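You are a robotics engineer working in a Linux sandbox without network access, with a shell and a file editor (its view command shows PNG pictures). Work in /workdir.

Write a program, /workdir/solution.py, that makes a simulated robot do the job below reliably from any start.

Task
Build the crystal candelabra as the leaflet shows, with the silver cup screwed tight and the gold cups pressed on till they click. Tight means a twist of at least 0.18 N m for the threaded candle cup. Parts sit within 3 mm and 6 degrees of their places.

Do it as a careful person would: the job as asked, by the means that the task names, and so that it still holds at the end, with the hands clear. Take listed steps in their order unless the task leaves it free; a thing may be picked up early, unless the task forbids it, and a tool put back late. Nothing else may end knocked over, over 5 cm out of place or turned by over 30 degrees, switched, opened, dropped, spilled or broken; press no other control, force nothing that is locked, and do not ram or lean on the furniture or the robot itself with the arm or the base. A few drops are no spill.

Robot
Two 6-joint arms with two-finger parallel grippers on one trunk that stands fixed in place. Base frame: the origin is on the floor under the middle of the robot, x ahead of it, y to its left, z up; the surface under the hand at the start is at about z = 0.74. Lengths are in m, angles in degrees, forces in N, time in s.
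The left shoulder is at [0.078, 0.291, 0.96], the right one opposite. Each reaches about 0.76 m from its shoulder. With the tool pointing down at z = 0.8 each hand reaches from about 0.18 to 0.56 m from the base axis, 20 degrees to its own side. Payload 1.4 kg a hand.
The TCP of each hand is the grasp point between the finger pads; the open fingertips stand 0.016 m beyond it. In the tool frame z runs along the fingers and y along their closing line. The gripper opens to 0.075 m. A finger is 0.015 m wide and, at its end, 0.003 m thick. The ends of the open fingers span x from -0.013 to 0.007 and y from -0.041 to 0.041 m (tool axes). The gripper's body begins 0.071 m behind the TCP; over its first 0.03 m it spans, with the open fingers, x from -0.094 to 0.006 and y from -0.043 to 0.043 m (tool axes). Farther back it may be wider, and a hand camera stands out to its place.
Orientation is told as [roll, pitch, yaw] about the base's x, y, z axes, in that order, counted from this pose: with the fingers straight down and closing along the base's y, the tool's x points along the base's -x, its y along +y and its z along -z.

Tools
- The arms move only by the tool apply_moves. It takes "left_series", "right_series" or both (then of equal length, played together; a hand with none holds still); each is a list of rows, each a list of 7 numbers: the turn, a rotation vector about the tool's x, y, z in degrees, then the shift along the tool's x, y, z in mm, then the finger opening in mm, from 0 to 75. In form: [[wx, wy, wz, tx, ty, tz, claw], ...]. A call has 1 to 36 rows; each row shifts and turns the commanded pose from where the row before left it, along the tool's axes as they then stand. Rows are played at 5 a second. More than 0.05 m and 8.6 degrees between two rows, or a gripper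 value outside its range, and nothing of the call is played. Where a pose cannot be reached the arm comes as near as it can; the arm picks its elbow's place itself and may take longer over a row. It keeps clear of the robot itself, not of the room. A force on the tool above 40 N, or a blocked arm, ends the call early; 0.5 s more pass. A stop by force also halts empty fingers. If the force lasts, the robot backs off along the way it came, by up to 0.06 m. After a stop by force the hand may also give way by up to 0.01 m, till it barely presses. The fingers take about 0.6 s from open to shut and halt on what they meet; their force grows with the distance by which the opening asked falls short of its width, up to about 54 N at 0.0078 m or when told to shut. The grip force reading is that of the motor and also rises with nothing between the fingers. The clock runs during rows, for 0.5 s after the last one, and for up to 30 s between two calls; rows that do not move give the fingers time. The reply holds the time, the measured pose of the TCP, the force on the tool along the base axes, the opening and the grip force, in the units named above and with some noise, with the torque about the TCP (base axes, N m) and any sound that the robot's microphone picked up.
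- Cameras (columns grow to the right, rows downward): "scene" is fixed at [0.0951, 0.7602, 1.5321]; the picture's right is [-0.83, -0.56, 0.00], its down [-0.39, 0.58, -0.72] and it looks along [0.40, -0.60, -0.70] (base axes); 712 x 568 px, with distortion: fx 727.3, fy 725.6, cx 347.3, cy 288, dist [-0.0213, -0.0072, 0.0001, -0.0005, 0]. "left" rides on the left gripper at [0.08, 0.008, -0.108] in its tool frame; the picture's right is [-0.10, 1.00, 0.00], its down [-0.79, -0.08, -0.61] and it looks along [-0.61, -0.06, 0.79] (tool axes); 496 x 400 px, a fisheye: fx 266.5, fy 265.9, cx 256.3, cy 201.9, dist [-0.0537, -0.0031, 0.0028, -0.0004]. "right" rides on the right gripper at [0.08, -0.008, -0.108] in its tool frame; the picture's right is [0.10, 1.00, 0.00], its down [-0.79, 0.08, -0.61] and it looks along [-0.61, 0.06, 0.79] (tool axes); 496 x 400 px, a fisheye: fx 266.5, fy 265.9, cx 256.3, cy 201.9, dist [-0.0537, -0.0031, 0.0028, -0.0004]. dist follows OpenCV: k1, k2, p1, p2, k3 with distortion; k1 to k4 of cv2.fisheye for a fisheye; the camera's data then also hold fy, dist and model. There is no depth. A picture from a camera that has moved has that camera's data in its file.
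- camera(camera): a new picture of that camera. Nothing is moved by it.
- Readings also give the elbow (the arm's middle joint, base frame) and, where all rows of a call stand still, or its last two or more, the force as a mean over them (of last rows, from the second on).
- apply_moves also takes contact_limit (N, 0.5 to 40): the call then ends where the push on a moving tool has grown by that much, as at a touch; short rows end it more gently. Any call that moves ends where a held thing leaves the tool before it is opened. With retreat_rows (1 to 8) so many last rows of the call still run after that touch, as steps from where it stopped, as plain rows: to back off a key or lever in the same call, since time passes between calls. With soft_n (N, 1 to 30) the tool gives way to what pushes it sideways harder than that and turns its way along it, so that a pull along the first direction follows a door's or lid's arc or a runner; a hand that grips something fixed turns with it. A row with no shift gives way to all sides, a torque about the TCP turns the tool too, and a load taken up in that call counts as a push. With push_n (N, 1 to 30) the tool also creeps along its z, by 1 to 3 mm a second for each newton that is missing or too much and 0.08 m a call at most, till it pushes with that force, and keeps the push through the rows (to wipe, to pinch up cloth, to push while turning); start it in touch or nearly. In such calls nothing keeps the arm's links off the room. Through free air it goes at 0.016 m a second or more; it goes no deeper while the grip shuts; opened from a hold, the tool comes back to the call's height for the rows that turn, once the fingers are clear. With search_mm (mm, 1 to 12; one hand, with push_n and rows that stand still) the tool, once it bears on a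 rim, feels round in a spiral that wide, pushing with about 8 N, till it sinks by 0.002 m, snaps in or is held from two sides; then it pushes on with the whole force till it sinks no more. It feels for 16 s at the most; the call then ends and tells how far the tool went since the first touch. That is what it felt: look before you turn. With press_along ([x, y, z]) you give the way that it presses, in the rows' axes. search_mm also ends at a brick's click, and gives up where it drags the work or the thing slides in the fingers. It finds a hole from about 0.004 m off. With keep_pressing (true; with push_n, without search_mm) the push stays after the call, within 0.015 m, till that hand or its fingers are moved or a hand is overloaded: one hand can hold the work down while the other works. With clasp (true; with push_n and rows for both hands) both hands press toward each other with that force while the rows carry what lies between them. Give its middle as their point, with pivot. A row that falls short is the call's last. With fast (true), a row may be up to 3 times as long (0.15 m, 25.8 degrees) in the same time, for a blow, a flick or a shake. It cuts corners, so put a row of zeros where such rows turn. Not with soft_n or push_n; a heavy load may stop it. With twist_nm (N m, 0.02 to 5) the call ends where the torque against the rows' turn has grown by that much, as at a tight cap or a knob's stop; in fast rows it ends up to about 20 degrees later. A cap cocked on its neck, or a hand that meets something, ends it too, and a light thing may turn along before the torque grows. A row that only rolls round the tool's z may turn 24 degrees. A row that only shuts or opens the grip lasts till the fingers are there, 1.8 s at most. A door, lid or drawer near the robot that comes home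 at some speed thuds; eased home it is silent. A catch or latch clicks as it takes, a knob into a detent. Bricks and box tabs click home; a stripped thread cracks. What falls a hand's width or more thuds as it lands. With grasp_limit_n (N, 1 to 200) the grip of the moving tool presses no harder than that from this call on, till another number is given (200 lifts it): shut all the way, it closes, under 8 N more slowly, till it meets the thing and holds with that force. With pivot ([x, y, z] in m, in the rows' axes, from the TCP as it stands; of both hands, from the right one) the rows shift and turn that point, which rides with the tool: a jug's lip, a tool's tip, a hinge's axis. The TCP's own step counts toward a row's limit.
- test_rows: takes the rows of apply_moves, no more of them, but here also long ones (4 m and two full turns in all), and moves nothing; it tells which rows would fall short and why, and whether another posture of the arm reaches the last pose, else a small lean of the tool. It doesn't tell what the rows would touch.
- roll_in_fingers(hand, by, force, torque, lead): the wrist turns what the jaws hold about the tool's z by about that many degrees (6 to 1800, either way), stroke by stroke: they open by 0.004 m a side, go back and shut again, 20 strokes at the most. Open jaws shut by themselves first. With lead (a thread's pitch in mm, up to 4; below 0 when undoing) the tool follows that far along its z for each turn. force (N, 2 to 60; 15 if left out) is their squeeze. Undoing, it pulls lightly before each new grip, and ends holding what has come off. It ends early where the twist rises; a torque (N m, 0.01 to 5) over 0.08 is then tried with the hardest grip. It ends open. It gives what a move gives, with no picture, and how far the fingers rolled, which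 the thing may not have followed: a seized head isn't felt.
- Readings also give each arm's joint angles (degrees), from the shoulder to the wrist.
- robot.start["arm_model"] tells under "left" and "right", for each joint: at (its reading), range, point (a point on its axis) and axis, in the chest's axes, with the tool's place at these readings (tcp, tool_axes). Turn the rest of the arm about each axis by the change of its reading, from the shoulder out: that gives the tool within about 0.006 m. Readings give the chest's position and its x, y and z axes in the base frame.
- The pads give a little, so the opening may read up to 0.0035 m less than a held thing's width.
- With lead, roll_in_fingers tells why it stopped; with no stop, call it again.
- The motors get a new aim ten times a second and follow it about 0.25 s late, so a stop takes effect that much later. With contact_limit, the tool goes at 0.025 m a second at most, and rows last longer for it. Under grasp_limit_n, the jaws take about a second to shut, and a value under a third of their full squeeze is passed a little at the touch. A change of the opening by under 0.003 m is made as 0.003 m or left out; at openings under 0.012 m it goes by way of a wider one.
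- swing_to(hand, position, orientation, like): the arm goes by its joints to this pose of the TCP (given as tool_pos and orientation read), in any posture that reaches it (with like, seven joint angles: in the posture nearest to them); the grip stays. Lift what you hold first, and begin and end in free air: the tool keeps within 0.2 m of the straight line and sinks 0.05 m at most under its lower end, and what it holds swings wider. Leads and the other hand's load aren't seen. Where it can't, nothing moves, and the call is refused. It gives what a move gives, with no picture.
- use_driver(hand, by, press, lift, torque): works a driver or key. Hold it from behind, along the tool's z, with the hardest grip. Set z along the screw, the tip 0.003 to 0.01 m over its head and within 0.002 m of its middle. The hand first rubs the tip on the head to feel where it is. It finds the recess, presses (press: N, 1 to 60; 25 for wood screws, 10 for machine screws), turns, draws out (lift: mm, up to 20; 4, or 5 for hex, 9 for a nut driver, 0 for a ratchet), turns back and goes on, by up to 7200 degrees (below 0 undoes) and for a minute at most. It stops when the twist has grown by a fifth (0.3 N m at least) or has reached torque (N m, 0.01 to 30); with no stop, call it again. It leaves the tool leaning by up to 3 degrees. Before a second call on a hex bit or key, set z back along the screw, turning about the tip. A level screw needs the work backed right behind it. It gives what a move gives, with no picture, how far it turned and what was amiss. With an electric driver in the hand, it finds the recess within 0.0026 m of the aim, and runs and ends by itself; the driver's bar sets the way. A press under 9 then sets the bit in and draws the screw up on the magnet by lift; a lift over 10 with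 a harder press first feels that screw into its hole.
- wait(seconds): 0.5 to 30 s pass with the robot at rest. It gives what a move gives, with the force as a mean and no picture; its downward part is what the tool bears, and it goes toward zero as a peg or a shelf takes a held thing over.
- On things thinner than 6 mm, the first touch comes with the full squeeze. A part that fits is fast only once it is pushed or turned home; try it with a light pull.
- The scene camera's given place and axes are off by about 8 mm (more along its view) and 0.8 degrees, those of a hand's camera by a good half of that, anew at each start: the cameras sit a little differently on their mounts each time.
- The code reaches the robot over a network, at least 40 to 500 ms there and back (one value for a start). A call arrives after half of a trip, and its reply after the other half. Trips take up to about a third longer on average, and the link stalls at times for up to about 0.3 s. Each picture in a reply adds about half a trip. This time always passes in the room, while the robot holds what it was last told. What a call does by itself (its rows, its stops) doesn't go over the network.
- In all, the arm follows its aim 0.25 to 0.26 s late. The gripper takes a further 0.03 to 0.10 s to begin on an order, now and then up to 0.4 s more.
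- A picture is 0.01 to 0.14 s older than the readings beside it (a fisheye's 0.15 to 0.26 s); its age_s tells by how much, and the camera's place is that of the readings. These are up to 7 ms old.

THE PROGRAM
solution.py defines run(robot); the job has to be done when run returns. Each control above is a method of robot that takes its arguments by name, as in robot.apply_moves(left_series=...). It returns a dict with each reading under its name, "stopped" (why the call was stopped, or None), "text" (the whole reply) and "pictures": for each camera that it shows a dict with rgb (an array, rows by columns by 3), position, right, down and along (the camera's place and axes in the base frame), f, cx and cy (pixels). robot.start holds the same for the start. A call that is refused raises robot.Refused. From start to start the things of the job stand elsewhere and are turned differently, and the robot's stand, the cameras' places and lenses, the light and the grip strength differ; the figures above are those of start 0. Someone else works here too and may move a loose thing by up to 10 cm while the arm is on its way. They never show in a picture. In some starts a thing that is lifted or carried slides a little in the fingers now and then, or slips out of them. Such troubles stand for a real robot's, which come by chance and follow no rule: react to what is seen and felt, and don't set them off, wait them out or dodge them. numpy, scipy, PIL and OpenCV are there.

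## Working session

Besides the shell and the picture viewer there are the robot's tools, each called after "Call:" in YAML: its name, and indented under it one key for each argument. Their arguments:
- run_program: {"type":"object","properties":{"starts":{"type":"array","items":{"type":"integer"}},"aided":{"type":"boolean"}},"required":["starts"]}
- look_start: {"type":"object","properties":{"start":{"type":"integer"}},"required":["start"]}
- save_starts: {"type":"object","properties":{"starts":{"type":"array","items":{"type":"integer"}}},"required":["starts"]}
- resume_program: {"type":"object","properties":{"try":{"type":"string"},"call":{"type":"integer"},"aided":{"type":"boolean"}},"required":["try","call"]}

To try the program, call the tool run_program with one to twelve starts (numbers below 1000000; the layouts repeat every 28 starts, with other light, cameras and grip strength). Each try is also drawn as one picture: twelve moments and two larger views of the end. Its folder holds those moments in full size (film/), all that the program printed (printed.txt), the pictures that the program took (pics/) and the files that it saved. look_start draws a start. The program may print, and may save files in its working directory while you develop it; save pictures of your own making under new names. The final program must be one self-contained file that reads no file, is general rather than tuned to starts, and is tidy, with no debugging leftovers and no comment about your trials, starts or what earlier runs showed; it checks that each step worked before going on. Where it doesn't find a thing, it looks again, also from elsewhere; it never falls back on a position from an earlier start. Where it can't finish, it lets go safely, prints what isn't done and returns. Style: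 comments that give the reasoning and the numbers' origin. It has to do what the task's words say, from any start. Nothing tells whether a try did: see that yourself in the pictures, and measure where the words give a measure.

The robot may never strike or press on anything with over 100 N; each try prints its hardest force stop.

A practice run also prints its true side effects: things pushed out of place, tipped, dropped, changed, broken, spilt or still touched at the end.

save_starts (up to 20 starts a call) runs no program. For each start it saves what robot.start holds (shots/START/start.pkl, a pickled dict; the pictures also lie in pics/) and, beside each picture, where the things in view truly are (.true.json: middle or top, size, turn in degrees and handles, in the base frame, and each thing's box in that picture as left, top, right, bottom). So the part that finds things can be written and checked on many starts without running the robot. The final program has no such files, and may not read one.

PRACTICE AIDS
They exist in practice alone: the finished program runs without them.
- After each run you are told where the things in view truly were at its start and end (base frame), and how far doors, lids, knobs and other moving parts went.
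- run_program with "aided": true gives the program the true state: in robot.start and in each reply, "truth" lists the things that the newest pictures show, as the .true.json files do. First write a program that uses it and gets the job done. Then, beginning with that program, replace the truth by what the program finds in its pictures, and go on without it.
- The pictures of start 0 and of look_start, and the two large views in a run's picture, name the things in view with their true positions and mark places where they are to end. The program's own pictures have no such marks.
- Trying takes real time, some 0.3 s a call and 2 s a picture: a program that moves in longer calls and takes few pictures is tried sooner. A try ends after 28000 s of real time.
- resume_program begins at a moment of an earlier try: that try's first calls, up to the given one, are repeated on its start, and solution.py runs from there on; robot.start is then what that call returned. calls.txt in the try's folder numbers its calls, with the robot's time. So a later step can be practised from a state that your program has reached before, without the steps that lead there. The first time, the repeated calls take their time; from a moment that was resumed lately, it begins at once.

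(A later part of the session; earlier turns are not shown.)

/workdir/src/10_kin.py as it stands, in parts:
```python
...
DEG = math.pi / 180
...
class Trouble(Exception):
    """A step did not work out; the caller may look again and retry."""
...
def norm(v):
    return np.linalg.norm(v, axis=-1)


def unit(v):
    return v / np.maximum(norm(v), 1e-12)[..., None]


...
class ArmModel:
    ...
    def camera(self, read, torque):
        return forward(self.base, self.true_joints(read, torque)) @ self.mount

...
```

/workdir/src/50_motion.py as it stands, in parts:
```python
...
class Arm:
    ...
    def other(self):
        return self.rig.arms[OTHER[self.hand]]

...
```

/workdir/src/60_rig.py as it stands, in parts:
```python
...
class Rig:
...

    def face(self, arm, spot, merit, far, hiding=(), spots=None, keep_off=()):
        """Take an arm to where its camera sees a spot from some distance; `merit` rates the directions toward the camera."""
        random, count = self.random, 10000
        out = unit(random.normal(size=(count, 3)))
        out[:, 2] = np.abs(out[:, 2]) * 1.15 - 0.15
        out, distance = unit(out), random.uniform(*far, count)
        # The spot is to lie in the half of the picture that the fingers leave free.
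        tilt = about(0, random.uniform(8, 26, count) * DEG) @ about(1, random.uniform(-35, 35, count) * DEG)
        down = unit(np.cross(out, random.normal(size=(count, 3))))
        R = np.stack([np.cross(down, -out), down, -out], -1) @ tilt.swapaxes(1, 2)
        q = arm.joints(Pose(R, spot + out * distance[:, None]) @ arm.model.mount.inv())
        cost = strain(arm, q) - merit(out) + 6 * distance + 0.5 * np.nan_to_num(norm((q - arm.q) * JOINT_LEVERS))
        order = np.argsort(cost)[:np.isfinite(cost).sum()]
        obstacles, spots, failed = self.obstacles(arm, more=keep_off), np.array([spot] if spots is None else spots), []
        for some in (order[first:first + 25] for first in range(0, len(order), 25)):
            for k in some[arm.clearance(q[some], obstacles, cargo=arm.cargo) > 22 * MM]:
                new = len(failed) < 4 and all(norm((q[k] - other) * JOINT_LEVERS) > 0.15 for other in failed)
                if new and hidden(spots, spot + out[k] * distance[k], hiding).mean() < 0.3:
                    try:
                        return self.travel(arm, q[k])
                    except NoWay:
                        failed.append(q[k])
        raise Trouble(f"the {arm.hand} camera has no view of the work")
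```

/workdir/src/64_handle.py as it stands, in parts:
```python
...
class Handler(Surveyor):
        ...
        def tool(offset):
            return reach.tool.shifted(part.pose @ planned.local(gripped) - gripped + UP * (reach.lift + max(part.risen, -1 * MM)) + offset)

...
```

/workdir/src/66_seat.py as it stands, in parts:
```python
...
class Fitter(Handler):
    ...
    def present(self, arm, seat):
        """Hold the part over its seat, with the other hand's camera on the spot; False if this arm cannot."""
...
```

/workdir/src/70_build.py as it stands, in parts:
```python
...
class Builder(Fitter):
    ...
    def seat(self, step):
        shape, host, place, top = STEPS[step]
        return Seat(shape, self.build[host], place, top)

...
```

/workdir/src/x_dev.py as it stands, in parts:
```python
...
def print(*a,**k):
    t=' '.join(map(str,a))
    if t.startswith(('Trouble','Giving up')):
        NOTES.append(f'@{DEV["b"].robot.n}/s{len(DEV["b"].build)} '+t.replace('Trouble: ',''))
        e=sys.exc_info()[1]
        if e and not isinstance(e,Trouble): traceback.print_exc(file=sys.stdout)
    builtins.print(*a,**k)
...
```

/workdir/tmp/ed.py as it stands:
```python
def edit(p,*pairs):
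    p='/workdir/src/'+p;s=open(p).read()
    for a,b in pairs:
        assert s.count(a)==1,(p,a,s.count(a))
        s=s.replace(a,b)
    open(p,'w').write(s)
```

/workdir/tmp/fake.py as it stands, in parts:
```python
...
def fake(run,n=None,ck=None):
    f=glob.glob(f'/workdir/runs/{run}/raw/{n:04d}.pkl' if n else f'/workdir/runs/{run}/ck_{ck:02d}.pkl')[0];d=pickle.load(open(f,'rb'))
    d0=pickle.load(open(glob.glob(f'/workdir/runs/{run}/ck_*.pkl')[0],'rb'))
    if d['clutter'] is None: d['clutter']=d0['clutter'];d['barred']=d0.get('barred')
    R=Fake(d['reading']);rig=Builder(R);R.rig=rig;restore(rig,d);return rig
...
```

```bash
cd /workdir; cat src/66_seat.py; 
```

```text
# ======================================================================================
# Bringing parts to their seats
# ======================================================================================

# How far the fingers should lean from a part's axis when they seat it, and within how much (degrees): enough
# for the camera to see the part's lower end and for the wrist to stay within its range, but no more.
PITCHES = {FOOT: (36, 12), DROP: (15, 60), GOLD_CUP: (20, 25), SILVER_CUP: (20, 25), CANDLE: (45, 25)}
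PLAY = {DROP: 1.5, CANDLE: 0.8}  # how near to its seat's middle a part is brought before it enters (mm); else 0.6
HANDOVER = 1.5  # its cost
THREAD, NOTCH = 1.25 * MM, 7.5 * DEG  # the rod's pitch, and the steps in which the silver cup is turned
SCREWED = UP * 158.5 * MM  # where it bears on the dish
# The twist (N m) that has to be read at two notches in a row: 0.18 is asked for, and the joints' friction
# adds 0.1 or so. At 0.5 the foot turns on the table, which spares the thread.
TIGHT = 0.29
FROM_ABOVE = square_grip(HOLDS[SILVER_CUP][0], 0, (-2, 2), 0.0)


class Seat:
    """Where a part belongs on its host (mm, host's frame), and the height at which it first engages."""

    def __init__(self, shape, host, place, top):
        self.shape, self.host, self.place, self.play = shape, host, np.array(place) * MM, PLAY.get(shape, 0.6) * MM
        self.mouth = np.r_[self.place[:2], top * MM]
        self.depth = self.mouth[2] - self.place[2]

    def entered(self):
        """The part far enough in to be let go; the cross arm points across the table."""
        return Body(self.shape, Pose(about(2, 90 * DEG), self.host.pose @ self.mouth - UP * min(self.depth, 12 * MM)))


def ways_to_put(arm, body, obstacles):
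    """How an arm can hold a part at this end pose, cheapest first."""
    pitch, spread = PITCHES.get(body.shape, (30, 25))
    costs = {grip: grip.cost + 0.5 * ((grip.pitch - pitch) / spread) ** 2 for grip in grips_of(body.shape) if grip.seats}
    return reaches(arm, body, {grip: cost for grip, cost in costs.items() if cost < 4}, obstacles, 4.0, putting=True)


class Fitter(Handler):
    """Seats parts under the eyes of both cameras."""

    def plan(self, parts, target):
        """The cheapest way to bring one of these parts to a target: cost, reach, and the other hand's ways if it takes over."""
        obstacles, plans = self.obstacles(), []
        puts = {arm: ways_to_put(arm, target, self.obstacles(but=parts)) for arm in self.arms.values()}
        for arm in puts:
            for part in parts:
                costs = {put.grip: put.cost for put in puts[arm]}
                plans += [(reach.cost, reach, None) for reach in reaches(arm, part, costs, obstacles)]
        for arm in puts if target.shape is not FOOT else ():
            costs = {grip: grip.cost for grip in grips_of(target.shape)}
            takes = [reach for part in parts for reach in reaches(arm, part, costs, obstacles, 2.0)] if puts[arm.other] else []
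            for reach in sorted(takes, key=lambda reach: reach.cost)[:16]:
                if not plans or reach.cost + puts[arm.other][0].cost + HANDOVER < cheapest(plans)[0]:
                    plans += [(reach.cost + cost + HANDOVER, reach, puts[arm.other])
                              for cost, _, _ in meetings(arm, reach.grip.tool, reach.grip.width, puts[arm.other])[:1]]
        return cheapest(plans)

    def present(self, arm, seat):
        """Hold the part over its seat, with the other hand's camera on the spot; False if this arm cannot."""
        actual = arm.grip._replace(tool=arm.in_hand.inv())
        put = cheapest(reaches(arm, seat.entered(), {actual: 0.0}, self.obstacles(), putting=True))
        if put:
            self.travel(arm, arm.joints(put.tool.shifted(put.way)))
            self.watch(arm, seat)
        return bool(put)

    def watch(self, arm, seat):
        """Put the other hand where it sees the seat's mouth from the side, square to this hand's line of sight."""
        spot = seat.host.pose @ seat.mouth
        own = unit(((arm.tool @ arm.model.mount).p - spot) * [1, 1, 0])

        def merit(out):
            return -4 * (out @ own + 0.35) ** 2 - 6 * (out[:, 2] - 0.35) ** 2

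        spots = spot + np.array([(x, y, 3) for x in (-9, 9) for y in (-9, 9)]) * MM
        way_down = arm.joints(arm.tool.shifted(-UP * np.linspace(0, 20 * MM + min(seat.depth, 90 * MM), 4)[1:, None]))
        later = [body for q in way_down if np.isfinite(q).all() for body in arm.bodies(q)]
        self.face(arm.other, spot, merit, (0.14, 0.26), arm.bodies() + self.parts, spots, later)

    def see_build(self, pictures, swung=2.5 * DEG):
        """Follow the work as a whole, which no single stray edge can lead astray."""
        whole = self.family(next(part for part in self.parts if part.shape is FOOT))
        # Its heights are known better than a picture tells them, so each look begins from a level stack.
        for part in whole:
            place = part.host.pose @ part.place if part.host else np.r_[part.pose.p[:2], TABLE]
            part.pose = Pose(swing(part.pose.axis, UP) @ part.pose.R, place)
        others = self.others(*whole)
        search(Guess(whole, freedom(np.array([2, 2, 1]) * MM)), pictures, others)
        # The cross arm is loose on the rod until the silver cup clamps it.
        swinging = [self.family(part) for part in whole if part.shape is CROSS_ARM]
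        guesses = [Guess([part for part in whole if part not in sum(swinging, [])], freedom(1 * MM))]
        for bodies in swinging:
            guesses.append(Guess(bodies, freedom(0.6 * MM, 0.7 * DEG, swung), bodies[0].pose.p))
            search(guesses[1], pictures, self.others(*bodies), int(600 * swung / (2.5 * DEG)))
        fit(guesses, pictures, others, reach=3, play=2)
        if guesses[0].seen > 400 and max(guess.score for guess in guesses) < 0.12:
            self.miss(whole[0])
            raise Trouble("the work is no longer where it was")

    def aim(self, arm, seat, host):
        """Look at the held part and its seat's mouth with both cameras; `host` is moved to where the mouth shows."""
        pictures, part = [self.picture(arm), self.picture(arm.other)], arm.held
        if host is None:
            self.see_build(pictures)
            self.see_held(arm, pictures)
            host = Body(seat.host.shape, seat.host.pose)
        held, mouth = self.held_guess(arm), Guess([host], freedom(0.7 * MM), host.pose @ seat.mouth, 35 * MM)
        others = self.others(part, seat.host)
        search(held, pictures, others + [host])
        search(mouth, pictures, others + [part], 150)
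        fit([held, mouth], pictures, others, reach=3, play=2)
        arm.in_hand = arm.tool.inv() @ part.pose
        return host

    def hold_at(self, arm, place, up=UP):
        """Bring the held part upright, with its lowest point to a place."""
        pose = arm.held.pose
        arm.glide(Pose(swing(pose.axis, up) @ pose.R, place) @ arm.in_hand.inv())

    def line_up(self, arm, seat, aside):
        """Bring the held part just above its seat's mouth; returns the host as the cameras see it there."""
        part, up = arm.held, seat.host.pose.axis
        host = self.aim(arm, seat, None)
        self.hold_at(arm, host.pose @ seat.mouth + up * 6 * MM + aside, up)
        mouth = self.aim(arm, seat, host).pose @ seat.mouth + aside
        # Always coming down, so that friction holds the joints back the same way as in the entry.
        for rise in (4, 3, 2.5, 2):
            if norm((part.pose.p - mouth)[:2]) < seat.play:
                break
            self.hold_at(arm, mouth + up * rise * MM, up)
        return host

    def lower(self, arm, depth, step):
        """Move the held part straight down; returns how far it fell short."""
        before = arm.held.pose.p
        arm.glide(arm.tool.shifted(-UP * depth), step)
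        return depth - (before - arm.held.pose.p)[2]

    def enter(self, arm, seat):
        """Start the held part on its seat. A blocked part shows as lag, since the soft wrist gives first."""
        part = arm.held
        # If it does not go in where the cameras show the seat, it is tried a little to each side: farther
        # along this hand's line of sight than across it, since only the other camera tells that.
        along = unit(((arm.tool @ arm.model.mount).p - part.middle) * [1, 1, 0]) * MM
        for aside in (0 * along, 0 * along, 2.5 * along, -2.5 * along, 1.2 * np.cross(along, UP), 1.2 * np.cross(UP, along)):
            host = self.line_up(arm, seat, aside)
            mouth = host.pose @ seat.mouth
            for depth in (3 * MM, min(8 * MM, seat.depth - 1.5 * MM)):
                self.lower(arm, part.pose.p[2] - mouth[2] + depth, 2.5 * MM)
                if mouth[2] - part.pose.p[2] < depth - 2.5 * MM or norm((part.pose.p - mouth)[:2]) > 3 * MM + seat.play:
                    break
            else:
                return host
            arm.relax()
            self.hold_at(arm, mouth + UP * 14 * MM)
        raise Trouble(f"the {part} does not go onto its place")

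    def sink(self, arm, seat, host):
        """Take the part down as far as the hand has room to; it slides the rest."""
        depths = np.linspace(0, arm.held.pose.p[2] - (host.pose @ seat.place)[2], 40)
        q = arm.joints(arm.tool.shifted(-UP * depths[:, None]))
        ok = arm.model.slack(q) > 1 * DEG
        ok[ok] = arm.clearance(q[ok], self.obstacles(arm), arm.gap + 6 * MM) > 2.5 * MM
        left = depths[max(0, np.argmin(np.r_[ok, False]) - 1)] - 1 * MM
        while left > 1 * MM:
            depth = min(left, 40 * MM)
            left -= depth
            if self.lower(arm, depth, 6 * MM) > 4 * MM:
                break

    def locate(self, part, seat, pictures):
        """Fit a part near its seat; returns the score, and the offset from the seat as the same pictures show that."""
        part.host, part.built = None, False
        self.see_build(pictures)
        part.pose = Pose(swing(part.pose.axis, seat.host.pose.axis) @ part.pose.R, seat.host.pose @ seat.place)
        guess = Guess([part], freedom(np.array([1, 1, 2.5]) * MM, 2 * DEG, 3 * DEG * (part.shape is CROSS_ARM)))
        search(guess, pictures, self.others(part))
        host = Body(seat.host.shape, seat.host.pose)
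        around = Guess([host], freedom(0.7 * MM), host.pose @ seat.place, 45 * MM)
        fit([guess, around], pictures, self.others(part, seat.host), play=2)
        return guess.score * min(guess.seen / 100, 1), part.pose.p - host.pose @ seat.place

    def sits(self, part, seat, pictures):
        """Whether the part shows in its seat, in these pictures or from two new sides; it is then taken as built.

        The cameras tell its place to 2 mm or so, and a part that has got that near slides home by its own weight.
        """
        for again in (False, True):
            score, off = self.locate(part, seat, self.view_build(part.middle) if again else pictures)
            if score > 0.15 and norm(off) < 4 * MM:
                part.built, part.host, part.place = True, seat.host, seat.place
                return True
        return False

    def view_build(self, spot):
        """A picture of a spot on the work by each hand, from its own side."""
        for arm in self.arms.values():
            wish = unit(np.array([-0.3, SIDE[arm.hand], 0.7]))
            self.face(arm, spot, lambda out: 6 * out @ wish, (0.16, 0.3))
        return [self.picture(arm) for arm in self.arms.values()]

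    def press(self, arm):
        """Push a gold cup straight down its peg until it clicks.

        That takes some 10 N; at about 21 N the foot would tip over its rim.
        """
        arm.set_claw(0, grasp_limit_n=45)
        tool, lag = arm.tool, arm.lag * [1, 1, 1, 1, 1, 0]
        for push in (4, 7, 10, 12, 14, 16, 18, 19.5):
            if "snap" not in self.heard:
                tool = tool.shifted(UP * (arm.tool.p - tool.p)[2])
                arm.load = np.r_[UP * push, arm.in_hand.p]
                arm.play([arm.command(arm.joints(tool), arm.load).plus(lag)] * 3)
        arm.glide(arm.tool, load=NO_LOAD)
        arm.held.fast = "snap" in self.heard

    def press_again(self, cup):
        """Take a new grip on a gold cup that sits on its peg, and press it."""
        self.see_build(self.view_build(cup.middle))
        puts = [put for arm in self.arms.values() for put in ways_to_put(arm, cup, self.obstacles(but=[cup]))]
        if not (put := cheapest(puts)):
            raise Trouble("no hand has room to press the gold cup")
        arm, self.heard = put.arm, ""
        arm.claw = put.opening
        self.travel(arm, arm.joints(put.tool.shifted(put.way)))
        arm.glide(put.tool, 6 * MM)
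        arm.settle(put.tool, 1.2 * MM)
        if self.close_on(arm, cup, put.grip):
            self.press(arm)
        self.let_go(arm)
        self.back_off(arm)
        if not cup.fast:
            raise Trouble("the gold cup does not click")

    def screw(self, cup):
        """Run the silver cup down its thread stroke by stroke, then tighten it."""
        obstacles = self.obstacles(but=[cup])
        arm, tools = max(((arm, stroke_range(arm, cup, obstacles)) for arm in self.arms.values()), key=lambda c: len(c[1].p))
        if (count := len(tools.p)) < 5:
            raise Trouble("no hand has room to turn the silver cup")
        above = arm.joints(tools[:, None].shifted(UP * np.array([[32], [16]]) * MM))
        at = np.argmin(strain(arm, above).sum(1) + 0.01 * np.arange(count))
        self.park(arm.other)
        arm.claw = 43 * MM
        self.travel(arm, above[at, 0])
        self.see_build([self.picture(arm)])
        tools = tools.shifted(cup.pose.p - (tools[0] @ FROM_ABOVE.tool.inv()).p)
        arm.glide(tools[at], 6 * MM)
        arm.settle(tools[at], 1.2 * MM)

        def turn_to(index, gripping=False, **options):
            """Turn the hand about the cup, and follow its thread down if gripping it; returns why that was stopped."""
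            nonlocal at, tools
            steps = np.linspace(at, index, abs(index - at) + 1).astype(int)
            sinking = np.minimum((steps - at) * gripping * THREAD * NOTCH / (2 * math.pi), cup.place[2] - SCREWED[2])
            line = arm.command(arm.joints(tools[steps].shifted(-UP * sinking[:, None])), NO_LOAD)
            stopped = arm.play([line[k] for k in [*range(len(steps)), -1, -1]], **options)
            at = int(np.argmin(norm(tools.R[:, :, 0] - arm.tool.R[:, 0]))) if stopped else index
            sunk = UP * sinking[np.argmin(np.abs(steps - at))]
            tools, cup.place, cup.pose = tools.shifted(-sunk), cup.place - sunk, cup.pose.shifted(-sunk)
            return stopped

        def regrip(index, force):
            arm.relax()
            arm.set_claw(43 * MM)
            turn_to(index)
            arm.set_claw(0, grasp_limit_n=force)
            if abs(arm.gap - FROM_ABOVE.width) > 5 * MM:
                raise Trouble(f"the fingers shut to {arm.gap / MM:.1f} mm on the silver cup")

        # It takes about 3.3 turns. Where the twist rises, it is tried notch by notch with the hardest grip.
        for _ in range(math.ceil(7 * 2 * math.pi / NOTCH / (count - 1))):
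            regrip(0, 30)
            if turn_to(count - 1, True, twist_nm=0.12):
                regrip(max(0, count // 2 - 8), 200)
                twists = [0]
                while at < count - 1 and not turn_to(at + 1, True):
                    twists.append(arm.reading("ft_torque")[2])
                    print("   twist", arm.reading("ft_torque")[2], at, count, cup.place[2], jlag(arm)[5])
                    if min(twists[-2:]) > TIGHT:
                        arm.relax()
                        arm.set_claw(43 * MM)
                        return self.back_off(arm)
        raise Trouble("the silver cup does not get tight")

    def tighten(self, cup):
        """Screw the silver cup on, and see that it has come down onto the dish."""
        self.screw(cup)
        pictures = self.view_build(cup.middle)
        self.see_build(pictures, 12 * DEG)  # the cross arm may have turned along at the last
        seat = Seat(SILVER_CUP, cup.host, SCREWED / MM, ROD_TOP)
        score, off = self.locate(cup, seat, pictures)
        print("   screwed", score, off / MM)
        cup.host, cup.built, cup.place = seat.host, True, seat.place + UP * np.clip(off[2], 0, 4 * MM) * (off[2] > 2.5 * MM)
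        if off[2] > 2.5 * MM:
            raise Trouble("the silver cup is tight before it is down")
        cup.fast = True


def stroke_range(arm, cup, obstacles):
    """The longest run of tool poses round the cup, clockwise from above, that an arm can pass through."""
    tools = Pose(about(2, np.arange(32, -32, -1) * NOTCH), cup.pose.p) @ FROM_ABOVE.tool
    q = arm.joints(tools)
    ok = (arm.model.slack(q) > 4 * DEG) & (arm.model.slack(arm.joints(tools.shifted(UP * 3 * MM))) > 3 * DEG)
    ok[ok] = arm.clearance(q[ok], obstacles, 43 * MM) > 4 * MM
    runs, _ = ndimage.label(ok)
    return tools[np.nonzero(runs == 1 + np.argmax(np.bincount(runs, minlength=2)[1:]))[0]]
```

```bash
cd /workdir; cat src/70_build.py; cat src/x_dev.py
```

```text
# ======================================================================================
# The job
# ======================================================================================

# The leaflet's steps: the part, the step whose part bears it, its place on that one and the height at which
# it first engages (mm). The heights add up from the parts' sizes. The far drop is hung first, so that the
# hand need not reach over the others.
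STEPS = [(FOOT, None, (0, 0, 0), 0),
         *[(shape, 0, (0, 0, z), ROD_TOP) for shape, z in ((LARGE_BALL, 26), (RING, 60), (LARGE_BALL, 74), (CROSS_ARM, 108))],
         *[(DROP, 4, eye - (0, 0, 37), 10) for eye in EYES[[3, 0, 1, 2]]],
         (SMALL_BALL, 0, (0, 0, 124), ROD_TOP), (DISH, 0, (0, 0, 154), ROD_TOP),
         *[(DISH, 4, post + (0, 0, 28), 42) for post in POSTS],
         (SILVER_CUP, 0, (0, 0, 163), ROD_TOP), *[(GOLD_CUP, 4, post + (0, 0, 33), 42) for post in POSTS],
         (CANDLE, 13, (0, 0, 19), 41), (CANDLE, 14, (0, 0, 13), 35), (CANDLE, 15, (0, 0, 13), 35)]


# What a step may fail with: besides a Trouble, geometry that has no solution shows as one of the others.
MISHAPS = (Trouble, ValueError, IndexError, cv2.error)


def ghost_at(site):
    """The finished candelabra at a site, step by step."""
    bodies = [Body(FOOT, Pose(about(2, 90 * DEG), site))]
    for shape, host, place, _ in STEPS[1:]:
        bodies.append(Body(shape, bodies[host].pose @ Pose(np.eye(3), np.array(place) * MM)))
    return bodies


class Builder(Fitter):
    """Works through the leaflet."""

    def __init__(self, robot):
        super().__init__(robot)
        self.build = {}  # for each step that is done, its part

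    def loose(self, shape):
        """The parts of a shape that are still to be used; lost ones are looked for once they are needed."""
        for looked in (False, True):
            if parts := [part for part in self.parts if part.shape is shape and not part.built]:
                return parts
            if not looked:
                self.restock([part.middle for part in self.lost if part.pose and part.shape is shape])
        raise Trouble(f"no {shape.name} is to be found")

    def choose_site(self):
        """The site where least is in the way. The silver cup can be screwed on only within 0.4 m of an arm's first axis."""
        sites = grid(np.arange(0.32, 0.45, 0.01), np.arange(-0.14, 0.15, 0.01), [TABLE]).reshape(-1, 3)
        sites = sites[np.hypot(sites[:, 0] - 0.06, np.abs(sites[:, 1]) - 0.3) < 0.395]
        ghost = ghost_at(np.zeros(3))
        base, whole = (cKDTree(np.concatenate([body.dots()[:, :2] for body in bodies])) for bodies in (ghost[:1], ghost))
        # For each kind of thing: what it has to be clear of, from and to which distance (mm) that matters, and how much.
        needs = {FOOT: (base, 0, 1, 0), LARGE_BALL: (base, 10, 30, 1), RING: (base, 10, 30, 1), CROSS_ARM: (base, 10, 30, 3),
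                 EMPTY_BLOCK: (whole, 10, 50, 20), CANDLE_BLOCK: (whole, 10, 110, 20), None: (whole, 10, 50, 20)}
        cost = 4 * np.abs(sites[:, 1])
        for shape, dots in [(part.shape, part.dots()) for part in self.parts if not part.host] + [(None, self.clutter)]:
            tree, near, far, weight = needs.get(shape, (whole, 15, 70, 1))
            offsets = (thin_out(dots * [1, 1, 0], 8 * MM) - sites[:, None])[..., :2]
            gap = tree.query(offsets, distance_upper_bound=far * MM)[0].min(1, initial=1) / MM
            cost += weight * np.clip((far - gap) / (far - near), 0, 1) ** 2
        return sites[np.argmin(cost)]

    def in_the_way(self, part):
        """Whether a part lies where the foot is to stand, or could not be reached once the work has grown."""
        if part.shape not in PINCHES and part.shape is not CROSS_ARM or norm(part.middle - self.ghost[0].middle) > 0.3:
            return False
        if not part.host and self.ghost[0].distance(part.dots()).min() < 10 * MM:
            return True
        last = max(k for k, body in enumerate(self.ghost) if body.shape is part.shape)
        now, then = (self.easiest(part, self.obstacles(but=self.loose(FOOT), more=more)) for more in ([], self.ghost[:last]))
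        return bool(now) and (not then or then.cost > now.cost + 1.5)

    def place_foot(self):
        """Clear a site and stand the foot on it."""
        foot, = self.loose(FOOT)
        self.ghost = self.ghost or ghost_at(self.choose_site())
        site = self.ghost[0].pose.p
        for _ in range(len(STEPS)):
            if parts := [part for part in self.parts if self.in_the_way(part)]:
                self.fetch_one(parts)
            else:
                break
        if norm(foot.pose.p - site) > 8 * MM:
            if not (plan := self.plan([foot], self.ghost[0])):
                raise Trouble("no hand can move the foot")
            arm = plan[1].arm
            self.take(plan[1])
            self.see_held(arm, [self.picture(arm)])
            self.set_down(arm, site=site)
            foot.pose = Pose(np.eye(3), np.r_[foot.pose.p[:2], TABLE])
            if not self.confirm(foot, [self.picture(arm)]) or norm(foot.pose.p - site) > 8 * MM:
                self.miss(foot)
                raise Trouble("the foot does not stand at its site")
        foot.built, self.ghost = True, ghost_at(foot.pose.p)
        return foot

    def fetch_one(self, parts):
        """Move one of these parts to a spare spot or, if none can be got hold of, one of their neighbours."""
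        near = [other for part in parts for other in self.others(*parts) if other.shape in PINCHES and not other.built
                and norm(other.middle - part.middle) < 0.1]
        for part in sorted(parts, key=lambda part: part.misses) + near:
            if self.fetch(part):
                return
        raise Trouble(f"no hand can get hold of the {parts[0]}")

    def pick(self, seat):
        """Get a part for a seat into a hand; returns the arm, and the other hand's ways if that is to take over."""
        for arm in self.arms.values():
            if arm.held:  # from the try before
                if arm.held.shape is seat.shape and arm.grip.square:
                    return arm, None
                self.set_down(arm)
        for _ in range(4):
            if plan := self.plan(parts := self.loose(seat.shape), seat.entered()):
                self.take(plan[1])
                return plan[1].arm, plan[2]
            self.fetch_one(parts)
        raise Trouble(f"no hand can bring the {seat.shape.name} to its place")

    def install(self, seat):
        """Bring a part to its seat, and return it."""
        arm, puts = self.pick(seat)
        part = arm.held
        self.see_held(arm, [self.picture(arm)])
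        if puts or not self.present(arm, seat):
            self.hand_over(arm, puts or ways_to_put(arm.other, seat.entered(), self.obstacles()))
            if not self.present(arm := arm.other, seat):
                raise Trouble(f"the {part} sits awry in the fingers")
        self.heard = ""
        try:
            self.sink(arm, seat, self.enter(arm, seat))
            if part.shape is GOLD_CUP:
                self.press(arm)
            self.let_go(arm)
        except Slip:  # it may well have slid into its place
            self.regain(part, part.pose)
            arm.set_claw(arm.width + 12 * MM)
        part.pose = Pose(swing(part.pose.axis, UP) @ part.pose.R, seat.host.pose @ seat.place)
        self.back_off(arm)
        if not self.sits(part, seat, [self.picture(arm), self.picture(arm.other)]):
            self.lose(part)
            raise Trouble(f"the {part} does not show in its place")
        if part.shape is CROSS_ARM and part.pose.R[1, 0] < 0:
            part.pose = part.pose @ spun(math.pi)  # both ends are alike; the steps count from the left one
        return part

    def free_hands(self, keep=False):
        """Set down (or keep) the part in hand and let go of anything else, wherever a step was broken off."""
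        for arm in sorted(self.arms.values(), key=lambda arm: bool(arm.held)):
            arm.relax()
            if arm.held and not arm.held.built:
                if not keep:
                    self.set_down(arm)
            elif arm.held or not arm.claw:
                arm.held = None
                arm.set_claw(min(max(arm.gap, arm.width or 0) + 12 * MM, 75 * MM))
                self.back_off(arm)

    def recover(self, keep):
        """Lift the hands over whatever may have been moved, free them, and look for what has got lost."""
        for arm in self.arms.values():
            for veil in self.veils():
                under = veil[0, 2] + 25 * MM - TABLE - min(height(body) for body in arm.bodies() + [arm.held] if body)
                if under > 0 and norm(veil - arm.tool.p).min() < 0.15:
                    q = arm.line(arm.tool, arm.tool.shifted(UP * under))
                    arm.glide(forward(arm.model.base, q[max(0, np.argmin(np.r_[arm.model.slack(q) > 0, False]) - 1)]))
        self.free_hands(keep and not self.veils())
        if not any(arm.held for arm in self.arms.values()):
            self.restock([part.middle for part in self.lost if part.pose], thorough=bool(self.veils()))

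    def insist(self, action, *arguments, tries=7):
        """Do something; when it goes wrong, tidy up and begin it again, every other time with the part still in hand."""
        for attempt in range(tries):
            try:
                if attempt:
                    self.recover(keep=bool(self.build) and attempt % 2)
                return action(*arguments)
            except MISHAPS as trouble:
                print(f"Trouble: {trouble}.")
        raise Trouble(f"{tries} tries have failed")

    def seat(self, step):
        shape, host, place, top = STEPS[step]
        return Seat(shape, self.build[host], place, top)

    def do_step(self, step):
        if not step:
            self.build[step] = self.insist(self.place_foot)
            return
        part = self.insist(lambda: self.install(self.seat(step)))
        if part.shape is SILVER_CUP:
            self.insist(self.tighten, part)
        if part.shape is GOLD_CUP and not part.fast:
            self.insist(self.press_again, part, tries=3)
        self.build[step] = part

    def inspect(self):
        """Look the finished work over; a drop or a candle that has been knocked out since counts as not done."""
        pictures = self.view_build(self.build[4].middle)
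        for step, part in list(self.build.items()):
            if part.shape in (DROP, CANDLE) and not self.sits(part, self.seat(step), pictures):
                del self.build[step]
                self.lose(part)

    def assemble(self):
        for _ in range(2):
            for step in range(len(STEPS)):
                if step not in self.build:
                    self.do_step(step)
            self.insist(self.inspect, tries=2)
            if len(self.build) == len(STEPS):
                break

    def withdraw(self):
        self.free_hands()
        for arm in self.arms.values():
            self.park(arm)


def run(robot):
    builder = Builder(robot)
    for stage in (lambda: (builder.survey(), builder.assemble()), builder.withdraw):
        try:
            stage()
        except MISHAPS as trouble:
            print(f"Giving up: {trouble}.")
    undone = collections.Counter(shape.name for step, (shape, *_) in enumerate(STEPS) if step not in builder.build)
    print("Not done: " + ", ".join(f"{count} x {name}" for name, count in undone.items()) if undone else "The candelabra is built.")

# ---------------- development harness (never part of the final program) ----------------
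import pickle, os, time, traceback
np.set_printoptions(precision=2,suppress=True,linewidth=170)
SHAPES={s.name:s for s in COLOURS}
class Counted:
    def __init__(s,robot,n=0): s.r,s.n,s.start,s.pics,s.spent=robot,n,robot.start,[],0.
    def __getattr__(s,name):
        if name=='Refused': return s.r.Refused
        def f(**kw):
            t=time.time();r=getattr(s.r,name)(**kw);s.n+=1;s.spent+=time.time()-t
            if name!='camera' and name!='test_rows':
                extra=[l for l in r['text'].split('\n') if not l.startswith(('t:','left_','right_','chest','left joints','right joints'))]
                if extra: print(f'   [{s.n}] {name}:',' | '.join(extra))
            return r
        return f
def P2(p): return None if p is None else (p.R,p.p)
def snapshot(rig,**more):
    allp=rig.parts+rig.lost+[r for p in rig.lost for r,_ in p.riders]
    ix=lambda p:None if p is None else allp.index(p)
    def enc(p):
        return dict(host=ix(p.host),built=p.built,place=p.place,fast=p.fast,score=p.score,misses=p.misses,home=p.home and (P2(p.home[0]),ix(p.home[1])),riders=[(ix(r),P2(q)) for r,q in p.riders] if p in rig.lost else [])
    return dict(n=rig.robot.n,parts=[(p.shape.name,P2(p.pose),enc(p)) for p in allp],counts=(len(rig.parts),len(rig.lost)),clutter=rig.clutter,barred=np.packbits(rig.barred) if np.ndim(rig.barred) else None,
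        ghost=[(b.shape.name,P2(b.pose)) for b in getattr(rig,'ghost',[])],build={k:ix(p) for k,p in getattr(rig,'build',{}).items()},
        arms={h:dict(err=a.model.errors,aim=P2(a.aim),claw=a.claw,load=a.load,held=ix(a.held),in_hand=P2(a.in_hand),width=a.width,g=a.held and (P2(a.grip.tool),)+tuple(a.grip)[1:]) for h,a in rig.arms.items()},reading={k:v for k,v in rig.reading.items() if k not in('pictures','truth')},**more)
def restore(rig,d):
    allp=[]
    for n,p,v in d['parts']: allp.append(Part(SHAPES[n],p and Pose(*p)));vars(allp[-1]).update(v)
    at=lambda i:None if i is None else allp[i]
    for p in allp: p.host=at(p.host);p.home=p.home and (Pose(*p.home[0]),at(p.home[1]));p.riders=[(at(i),Pose(*q)) for i,q in p.riders]
    a,b=d.get('counts',(len(allp),0));rig.parts,rig.lost=allp[:a],allp[a:a+b]
    if 'counts' not in d:
        for p in allp:
            if p.shape is CANDLE: p.host=[q for q in allp if q.shape is CANDLE_BLOCK][0]
    if d.get('barred') is not None: rig.barred=np.unpackbits(d['barred'])[:Chart.CELLS[...,0].size].reshape(Chart.CELLS.shape[:2])>0
    rig.clutter=d['clutter'];rig.ghost=[Body(SHAPES[n],Pose(*p)) for n,p in d.get('ghost',[])];B=d.get('build',[]);rig.build={k:at(i) for k,i in (B.items() if isinstance(B,dict) else enumerate(B))}
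    for k,p in rig.build.items():
        if k and p.place is None: p.place=np.array(STEPS[k][2])*MM
    if 'reading' in d: rig.reading=d['reading']
    for h,a in rig.arms.items():
        e=d['arms'][h];a.model.set(e['err'])
        if 'aim' in e:
            a.aim,a.claw,a.load=Pose(*e['aim']),e['claw'],e['load']
            if e['held'] is not None and 'g' in e: a.held=at(e['held']);a.in_hand=Pose(*e['in_hand']);a.width=e['width'];a.grip=Grip(Pose(*e['g'][0]),*e['g'][1:])
    rig.robot.n=d.get('n',0)
def checkpoint(rig,name,**more):
    pickle.dump(snapshot(rig,**more),open(f'ck_{name}.pkl','wb'));print(f'== checkpoint {name} at call {rig.robot.n} t={rig.reading["t"]}')
def overlay(p,bodies,others=(),size=400,zoom=None,centre=None,gain=1.3,draw=True):
    c=p.project(bodies[0].middle if centre is None else centre)
    r=zoom or min(150,max(14,1.25*bodies[0].shape.radius*p.focal[0]/norm(bodies[0].middle-p.camera.p)))
    k=size/(2*r);M=np.array([[-k,0,size/2+k*c[0]],[0,-k,size/2+k*c[1]]])
    im=cv2.warpAffine(np.clip(p.rgb*gain,0,255).astype('u1'),M,(size,size),flags=cv2.INTER_CUBIC)
    if draw:
        pts,t,w=visible_edges(bodies,p,list(others))
        for x in p.project(pts)@M[:,:2].T+M[:,2]: cv2.circle(im,(int(x[0]*8),int(x[1]*8)),5,(0,255,0),-1,cv2.LINE_AA,3)
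    return im
DEV={'n':0,'rig':None}
_picture=Rig.picture
def picture(self,arm):
    data=self.robot.camera(camera=arm.hand)['pictures'][arm.hand]
    p=Picture(data,arm.model,arm.gap,arm.other.bodies(),arm.load);p.n=self.robot.n;DEV['rig']=self
    os.makedirs('raw',exist_ok=True)
    d=snapshot(self,data=data,hand=arm.hand);d['clutter']=d['barred']=None
    pickle.dump(d,open(f'raw/{p.n:04d}.pkl','wb'))
    return p
Rig.picture=picture
_fit=fit
def fit(guesses,pictures,others=(),**kw):
    out=_fit(guesses,pictures,others,**kw)
    if DEV['rig'] is not None and len(pictures)<=3 and not DEV.get('quiet'):
        os.makedirs('dbg',exist_ok=True)
        print(f'   fit@{[p.n for p in pictures]}','; '.join(f"{g.bodies[0].shape.name} s={g.score:.2f} n={g.seen:.0f} d={(g.free@g.state)[3:]/MM} r={(g.free@g.state)[:3]/DEG}" for g in guesses))
        for p,nu in zip(pictures,out):
            keep=p.camera;p.camera=Pose(turn(-nu[:3])@keep.R,keep.p-nu[3:])
            im=overlay(p,[b for g in guesses for b in g.bodies],others,size=320,zoom=None if len(guesses)==1 else 65 if guesses[-1].within<1 else 170);p.camera=keep
            cv2.putText(im,f'{p.n} {p.hand[0]} '+' '.join(f'{g.score:.2f}' for g in guesses),(3,14),0,.5,(255,255,0),1,cv2.LINE_AA)
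            DEV['n']+=1;cv2.imwrite(f'dbg/{p.n:04d}_{DEV["n"]:03d}.jpg',im[:,:,::-1],[1,93])
    return out

def jlag(a): return (inverse(a.model.stated,a.aim)-inverse(a.model.stated,a.command(a.q,a.load)))/DEG
def tell(a,tag): print(f'   {tag}: lag',a.lag[3:]/MM,'jlag',jlag(a),'tau',load_torque(a.model.base,a.q,a.load)[1:5],'F',a.reading('contact_force'),'gap',round(a.gap/MM,1))

def wrap_method(cls,name,before=None,after=None):
    f=getattr(cls,name)
    def g(self,*a,**k):
        if before: before(self,*a,**k)
        r=f(self,*a,**k)
        if after: after(self,r,*a,**k)
        return r
    setattr(cls,name,g)
def say(rig,*a): print(f'[{rig.robot.n}]',*a)
def rs(r): return f"{r.part} at {r.part.middle[:2]} {r.arm.hand} cost {r.cost:.1f} pitch {r.grip.pitch} z{r.grip.place[2]/MM:.0f} spot {r.grip.spot[::2]/MM} lean {np.arccos(-r.tool.axis[2])/DEG:.0f} lift {r.lift/MM:.1f}"
wrap_method(Handler,'take',lambda s,r:say(s,'TAKE',rs(r)))
wrap_method(Handler,'close_on',None,lambda s,r,a,p,g:say(s,'closed',r,round(a.gap/MM,1),'lag',a.lag[3:]/MM))
wrap_method(Handler,'hand_over',lambda s,*a:say(s,'HANDOVER'))
wrap_method(Handler,'set_down',lambda s,a,*x,**k:say(s,'SETDOWN',a.held),lambda s,r,a,*x,**k:say(s,'set down',a.tool.p))
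wrap_method(Surveyor,'look_near',lambda s,spot:say(s,'LOOKNEAR',spot,[str(p) for p in s.lost]),lambda s,r,spot:say(s,'still lost',[str(p) for p in s.lost]))
wrap_method(Surveyor,'look_round',lambda s:say(s,'LOOKROUND',[str(p) for p in s.lost]))
wrap_method(Rig,'regain',None,lambda s,r,p,pose,host=None:s.robot.n>79 and say(s,'regain',p,p.middle,p.pose.axis,round(p.score,2)))
wrap_method(Fitter,'lower',None,lambda s,r,a,d,step:say(s,f'lower {d/MM:.1f} short {r/MM:.1f} lag',a.lag[3:]/MM,'z',round((a.held.pose.p[2]-TABLE)/MM,1)))
wrap_method(Fitter,'line_up',lambda s,a,seat,aside:say(s,'line_up',a.hand,aside/MM),lambda s,r,a,seat,aside:say(s,'lined',(a.held.pose.p-r.pose@seat.mouth)/MM,'tilt',round(angle_between(a.held.pose.axis,UP)/DEG,1)))
wrap_method(Fitter,'locate',None,lambda s,r,p,seat,pics:say(s,'locate',p,round(r[0],2),r[1]/MM,round(angle_between(p.pose.axis,UP)/DEG,1)))
wrap_method(Fitter,'sits',None,lambda s,r,p,seat,pics:r or say(s,'NOTSEATED',p))
wrap_method(Builder,'recover',lambda s,keep:say(s,'RECOVER',keep))
wrap_method(Builder,'do_step',lambda s,k:print('#####',k,STEPS[k][0].name),lambda s,r,k:checkpoint(s,f'{k+1:02d}'))
wrap_method(Builder,'inspect',lambda s:say(s,'INSPECT'))
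wrap_method(Surveyor,'survey',None,lambda s,r:(checkpoint(s,'00'),print('found',' '.join(f'{p.shape.name[:4]}{p.score:.2f}' for p in s.parts),'lost',[str(p) for p in s.lost])))
def _stock(s,pics): DEV['quiet']=1
wrap_method(Surveyor,'take_stock',_stock,lambda s,r,p:DEV.update(quiet=0))
wrap_method(Surveyor,'seek',_stock,lambda s,r,p:DEV.update(quiet=0))
CK=open('/workdir/tmp/CK').read().strip()
import builtins,sys
NOTES=[]
def print(*a,**k):
    t=' '.join(map(str,a))
    if t.startswith(('Trouble','Giving up')):
        NOTES.append(f'@{DEV["b"].robot.n}/s{len(DEV["b"].build)} '+t.replace('Trouble: ',''))
        e=sys.exc_info()[1]
        if e and not isinstance(e,Trouble): traceback.print_exc(file=sys.stdout)
    builtins.print(*a,**k)
_run,_init,_survey=run,Builder.__init__,Builder.survey
def _i(s,robot): _init(s,robot);DEV['b']=s
Builder.__init__=_i
if CK: Builder.survey=lambda s:restore(s,pickle.load(open(CK,'rb')))
def run(robot):
    try: _run(Counted(robot))
    except Exception: traceback.print_exc(file=sys.stdout)
    b=DEV['b']
    builtins.print('_'*2000)
    builtins.print('END steps',len(b.build),'calls',b.robot.n,'t',b.reading['t'],'cpu',round(time.process_time()),'\n'+'\n'.join(NOTES[:14]))
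```

```bash
cd /workdir; cat tmp/fake.py tmp/lg.sh tmp/ed.py; ls runs | tail -20; ls runs/039_start7; tmp/lg.sh 039_start7 395 460 | head -80
```

```text
from lib import *
import lib
class Fake:
    """tracks perfectly; no pictures"""
    class Refused(Exception): pass
    def __init__(s,reading): s.start=dict(reading);s.n=0;s.rig=None;s.rows=0
    def apply_moves(s,**kw):
        r=dict(s.rig.reading);s.n+=1
        for h in HANDS:
            if rows:=kw.get(h+'_series'):
                a=s.rig.arms[h];P=a.aim;s.rows+=len(rows)
                for row in rows: P=P@Pose(turn(np.array(row[:3])*DEG),np.array(row[3:6])*MM)
                q=inverse(a.model.stated,P)
                if np.isnan(q).any(): print('NAN command');continue
                P=forward(a.model.stated,q+load_torque(a.model.base,q,a.load)/STIFFNESS)
                r[h+'_tool_pos']=P.p;r[h+'_orientation']=Rotation.from_matrix(P.R@np.diag([-1.,1,-1])).as_euler('xyz',degrees=True)
                r[h+'_finger_gap']=rows[-1][6]*MM if rows[-1][6] else (a.width if a.held else getattr(s,'next_gap',0))
        r.update(stopped=None,text='');return r
    def wait(s,**kw): return s.rig.reading
def fake(run,n=None,ck=None):
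    f=glob.glob(f'/workdir/runs/{run}/raw/{n:04d}.pkl' if n else f'/workdir/runs/{run}/ck_{ck:02d}.pkl')[0];d=pickle.load(open(f,'rb'))
    d0=pickle.load(open(glob.glob(f'/workdir/runs/{run}/ck_*.pkl')[0],'rb'))
    if d['clutter'] is None: d['clutter']=d0['clutter'];d['barred']=d0.get('barred')
    R=Fake(d['reading']);rig=Builder(R);R.rig=rig;restore(rig,d);return rig
NAMES_=['finger','finger','palm','camera','upper','fore','wrist','cargo']
def why(arm,q,obs=None):
    rig=arm.rig;bodies=arm.bodies(q)+([Body(arm.held.shape,forward(arm.model.base,q)@arm.in_hand)] if arm.held else [])
    out=[]
    things=[(str(p),p.dots()) for p in rig.parts if p is not arm.held]+[('o.'+n,b.dots()) for n,b in zip(NAMES_,arm.other.bodies())]+[('clutter',rig.clutter)]
    for n,b in zip(NAMES_,bodies):
        out+=[(round(float(b.distance(d).min())/MM,1),n,t) for t,d in things]+[(round(float(height(b))/MM,1),n,'table')]
        if n not in('upper','fore'): out.append((round(float(off_trunk(b))/MM,1),n,'trunk'))
    return sorted(out)[:3],'slack',round(float(arm.model.slack(q))/DEG,1)
#!/bin/bash
# lg.sh RUN from to [f]: log lines between two call numbers (f: with the fits)
python3 - "$@" <<'P'
import sys,re,glob
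run,a,b=sys.argv[1],int(sys.argv[2]),int(sys.argv[3]);n=0
for l in open(glob.glob(f'/workdir/runs/{run}/printed.txt')[0]):
    m=re.match(r'\s*(?:fit@)?\[(\d+)',l)
    if m: n=int(m[1])
    if a<=n<=b and l.strip() and (len(sys.argv)>4 or 'fit@' not in l) and 'checkpoint' not in l: print(l.rstrip()[:230])
P
def edit(p,*pairs):
    p='/workdir/src/'+p;s=open(p).read()
    for a,b in pairs:
        assert s.count(a)==1,(p,a,s.count(a))
        s=s.replace(a,b)
    open(p,'w').write(s)
033_start21
033_start23
033_start24
033_start25
033_start26
033_start27
034_start0
035_start0
036_start0
037_start0
038_start1
038_start2
038_start3
038_start4
039_start10
039_start5
039_start6
039_start7
039_start8
039_start9
calls.txt
ck_00.pkl
ck_01.pkl
ck_02.pkl
ck_03.pkl
ck_04.pkl
ck_05.pkl
ck_06.pkl
ck_07.pkl
ck_08.pkl
ck_09.pkl
ck_10.pkl
ck_11.pkl
ck_12.pkl
ck_13.pkl
ck_14.pkl
ck_15.pkl
ck_16.pkl
ck_17.pkl
ck_18.pkl
ck_19.pkl
dbg
film
film.png
pics
printed.txt
raw
solution.py
[395] closed True 15.0 lag [ 0.48  0.77 -0.74]
[403] line_up right [0. 0. 0.]
[408] lined [0.23 0.99 8.05] tilt 0.7
[409] lower 11.1 short -0.7 lag [ 1.53 -0.35 -1.35] z 113.3
[410] lower 4.3 short -0.4 lag [ 0.75 -0.28 -0.9 ] z 108.5
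[411] lower 27.7 short -0.7 lag [-0.37  0.44 -0.13] z 80.1
[415] locate drop 0.45 [-0.5  -0.32 -0.05] 0.1
##### 8 drop
[415] TAKE drop at [0.58 0.2 ] left cost 2.6 pitch -54 z52 spot [ 3.  11.5] lean 31 lift 0.0
[424] closed True 14.9 lag [ 0.15  1.32 -1.07]
Trouble: the right camera has no view of the work.
[427] RECOVER 1
Trouble: the right camera has no view of the work.
[429] RECOVER 0
[429] SETDOWN drop
[434] set down [0.34 0.44 0.79]
[434] LOOKNEAR [0.38 0.46 0.75] ['drop']
[440] regain drop [0.38 0.46 0.75] [-0.84 -0.53  0.1 ] 0.42
[440] still lost []
[440] TAKE drop at [0.38 0.46] left cost 1.6 pitch -36 z52 spot [ 3.  11.5] lean 49 lift 0.0
[448] closed True 14.7 lag [ 0.83 -1.03 -0.27]
Trouble: the right camera has no view of the work.
[451] RECOVER 1
[454] line_up left [0. 0. 0.]
[460] lined [0.74 0.33 4.57] tilt 0.7
```

```bash
cd /workdir/tmp; export OMP_NUM_THREADS=1 OPENBLAS_NUM_THREADS=1; ls ../runs/039_start7/raw | awk '$1>"0420" && $1<"0460"'; cat > h1.py <<'E'
from fake import *
import time
rig=fake('039_start7',426)
arm=rig.arms['left'];seat=rig.seat(8)
print(seat.host.pose@seat.mouth)
for i in range(3):
    t=time.time()
    try: print(rig.present(arm,seat))
    except Trouble as e: print(e)
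    print(time.time()-t, arm.tool.p, arm.tool.axis, arm.q/DEG, arm.other.tool.p)
E
python3 h1.py
```

```text
0420.pkl
0426.pkl
0428.pkl
0436.pkl
0438.pkl
0440.pkl
0442.pkl
0444.pkl
0450.pkl
0452.pkl
0455.pkl
0456.pkl
0458.pkl
0459.pkl
[0.36 0.15 0.86]
True
0.7062745094299316 [0.35 0.14 0.93] [ 0.4   0.7  -0.59] [-54.81  35.83   4.03  79.92  46.26  52.92] [0.48 0.06 0.94]
True
0.17569828033447266 [0.35 0.14 0.93] [ 0.4   0.7  -0.59] [-54.81  35.83   4.03  79.92  46.26  52.92] [0.46 0.07 0.95]
the right camera has no view of the work
0.8136444091796875 [0.35 0.14 0.93] [ 0.4   0.7  -0.59] [-54.81  35.83   4.03  79.92  46.26  52.92] [0.46 0.07 0.95]
```

```bash
cd /workdir/tmp; export OMP_NUM_THREADS=1 OPENBLAS_NUM_THREADS=1; python3 - <<'E'
from ed import edit
edit('60_rig.py',('''    def face(self, arm, spot, merit, far, hiding=(), spots=None, keep_off=()):
        """Take an arm to where its camera sees a spot from some distance; `merit` rates the directions toward the camera."""
        random, count = self.random, 10000
''','''    def face(self, arm, spot, merit, far, hiding=(), spots=None, keep_off=(), count=10000):
        """Take an arm to where its camera sees a spot from some distance; `merit` rates the directions toward the camera."""
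        random = self.random
'''),('''        raise Trouble(f"the {arm.hand} camera has no view of the work")''','''        if count > 10000:
            raise Trouble(f"the {arm.hand} camera has no view of the work")
        return self.face(arm, spot, merit, (far[0], 1.4 * far[1]), hiding, spots, keep_off, 60000)'''))
E
cat > h1.py <<'E'
from fake import *
import time
for i in range(12):
    rig=fake('039_start7',426);rig.random=np.random.default_rng(i)
    arm=rig.arms['left'];seat=rig.seat(8)
    t=time.time()
    try: print(rig.present(arm,seat),end=' ')
    except Trouble as e: print(e,end=' ')
    o=(arm.other.tool@arm.other.model.mount).p-seat.host.pose@seat.mouth
    own=unit(((arm.tool @ arm.model.mount).p - seat.host.pose@seat.mouth) * [1, 1, 0])
    print(round(time.time()-t,1), norm(o).round(2),unit(o),(unit(o)@own).round(2))
E
python3 h1.py
```

```text
True 0.7 0.25 [ 0.41 -0.86  0.32] 0.65
True 1.4 0.29 [ 0.62 -0.47  0.63] 0.21
True 1.3 0.27 [ 0.69 -0.63  0.35] 0.34
True 1.4 0.31 [ 0.64 -0.49  0.59] 0.22
True 1.4 0.3 [ 0.67 -0.46  0.58] 0.18
True 1.3 0.27 [ 0.7  -0.52  0.49] 0.23
True 1.3 0.27 [ 0.71 -0.6   0.35] 0.3
True 1.5 0.34 [ 0.64 -0.6   0.48] 0.33
True 0.7 0.26 [ 0.33 -0.85  0.41] 0.68
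True 1.6 0.31 [ 0.68 -0.64  0.35] 0.35
True 1.4 0.27 [ 0.64 -0.5   0.58] 0.23
True 0.7 0.26 [ 0.28 -0.92  0.27] 0.75
```

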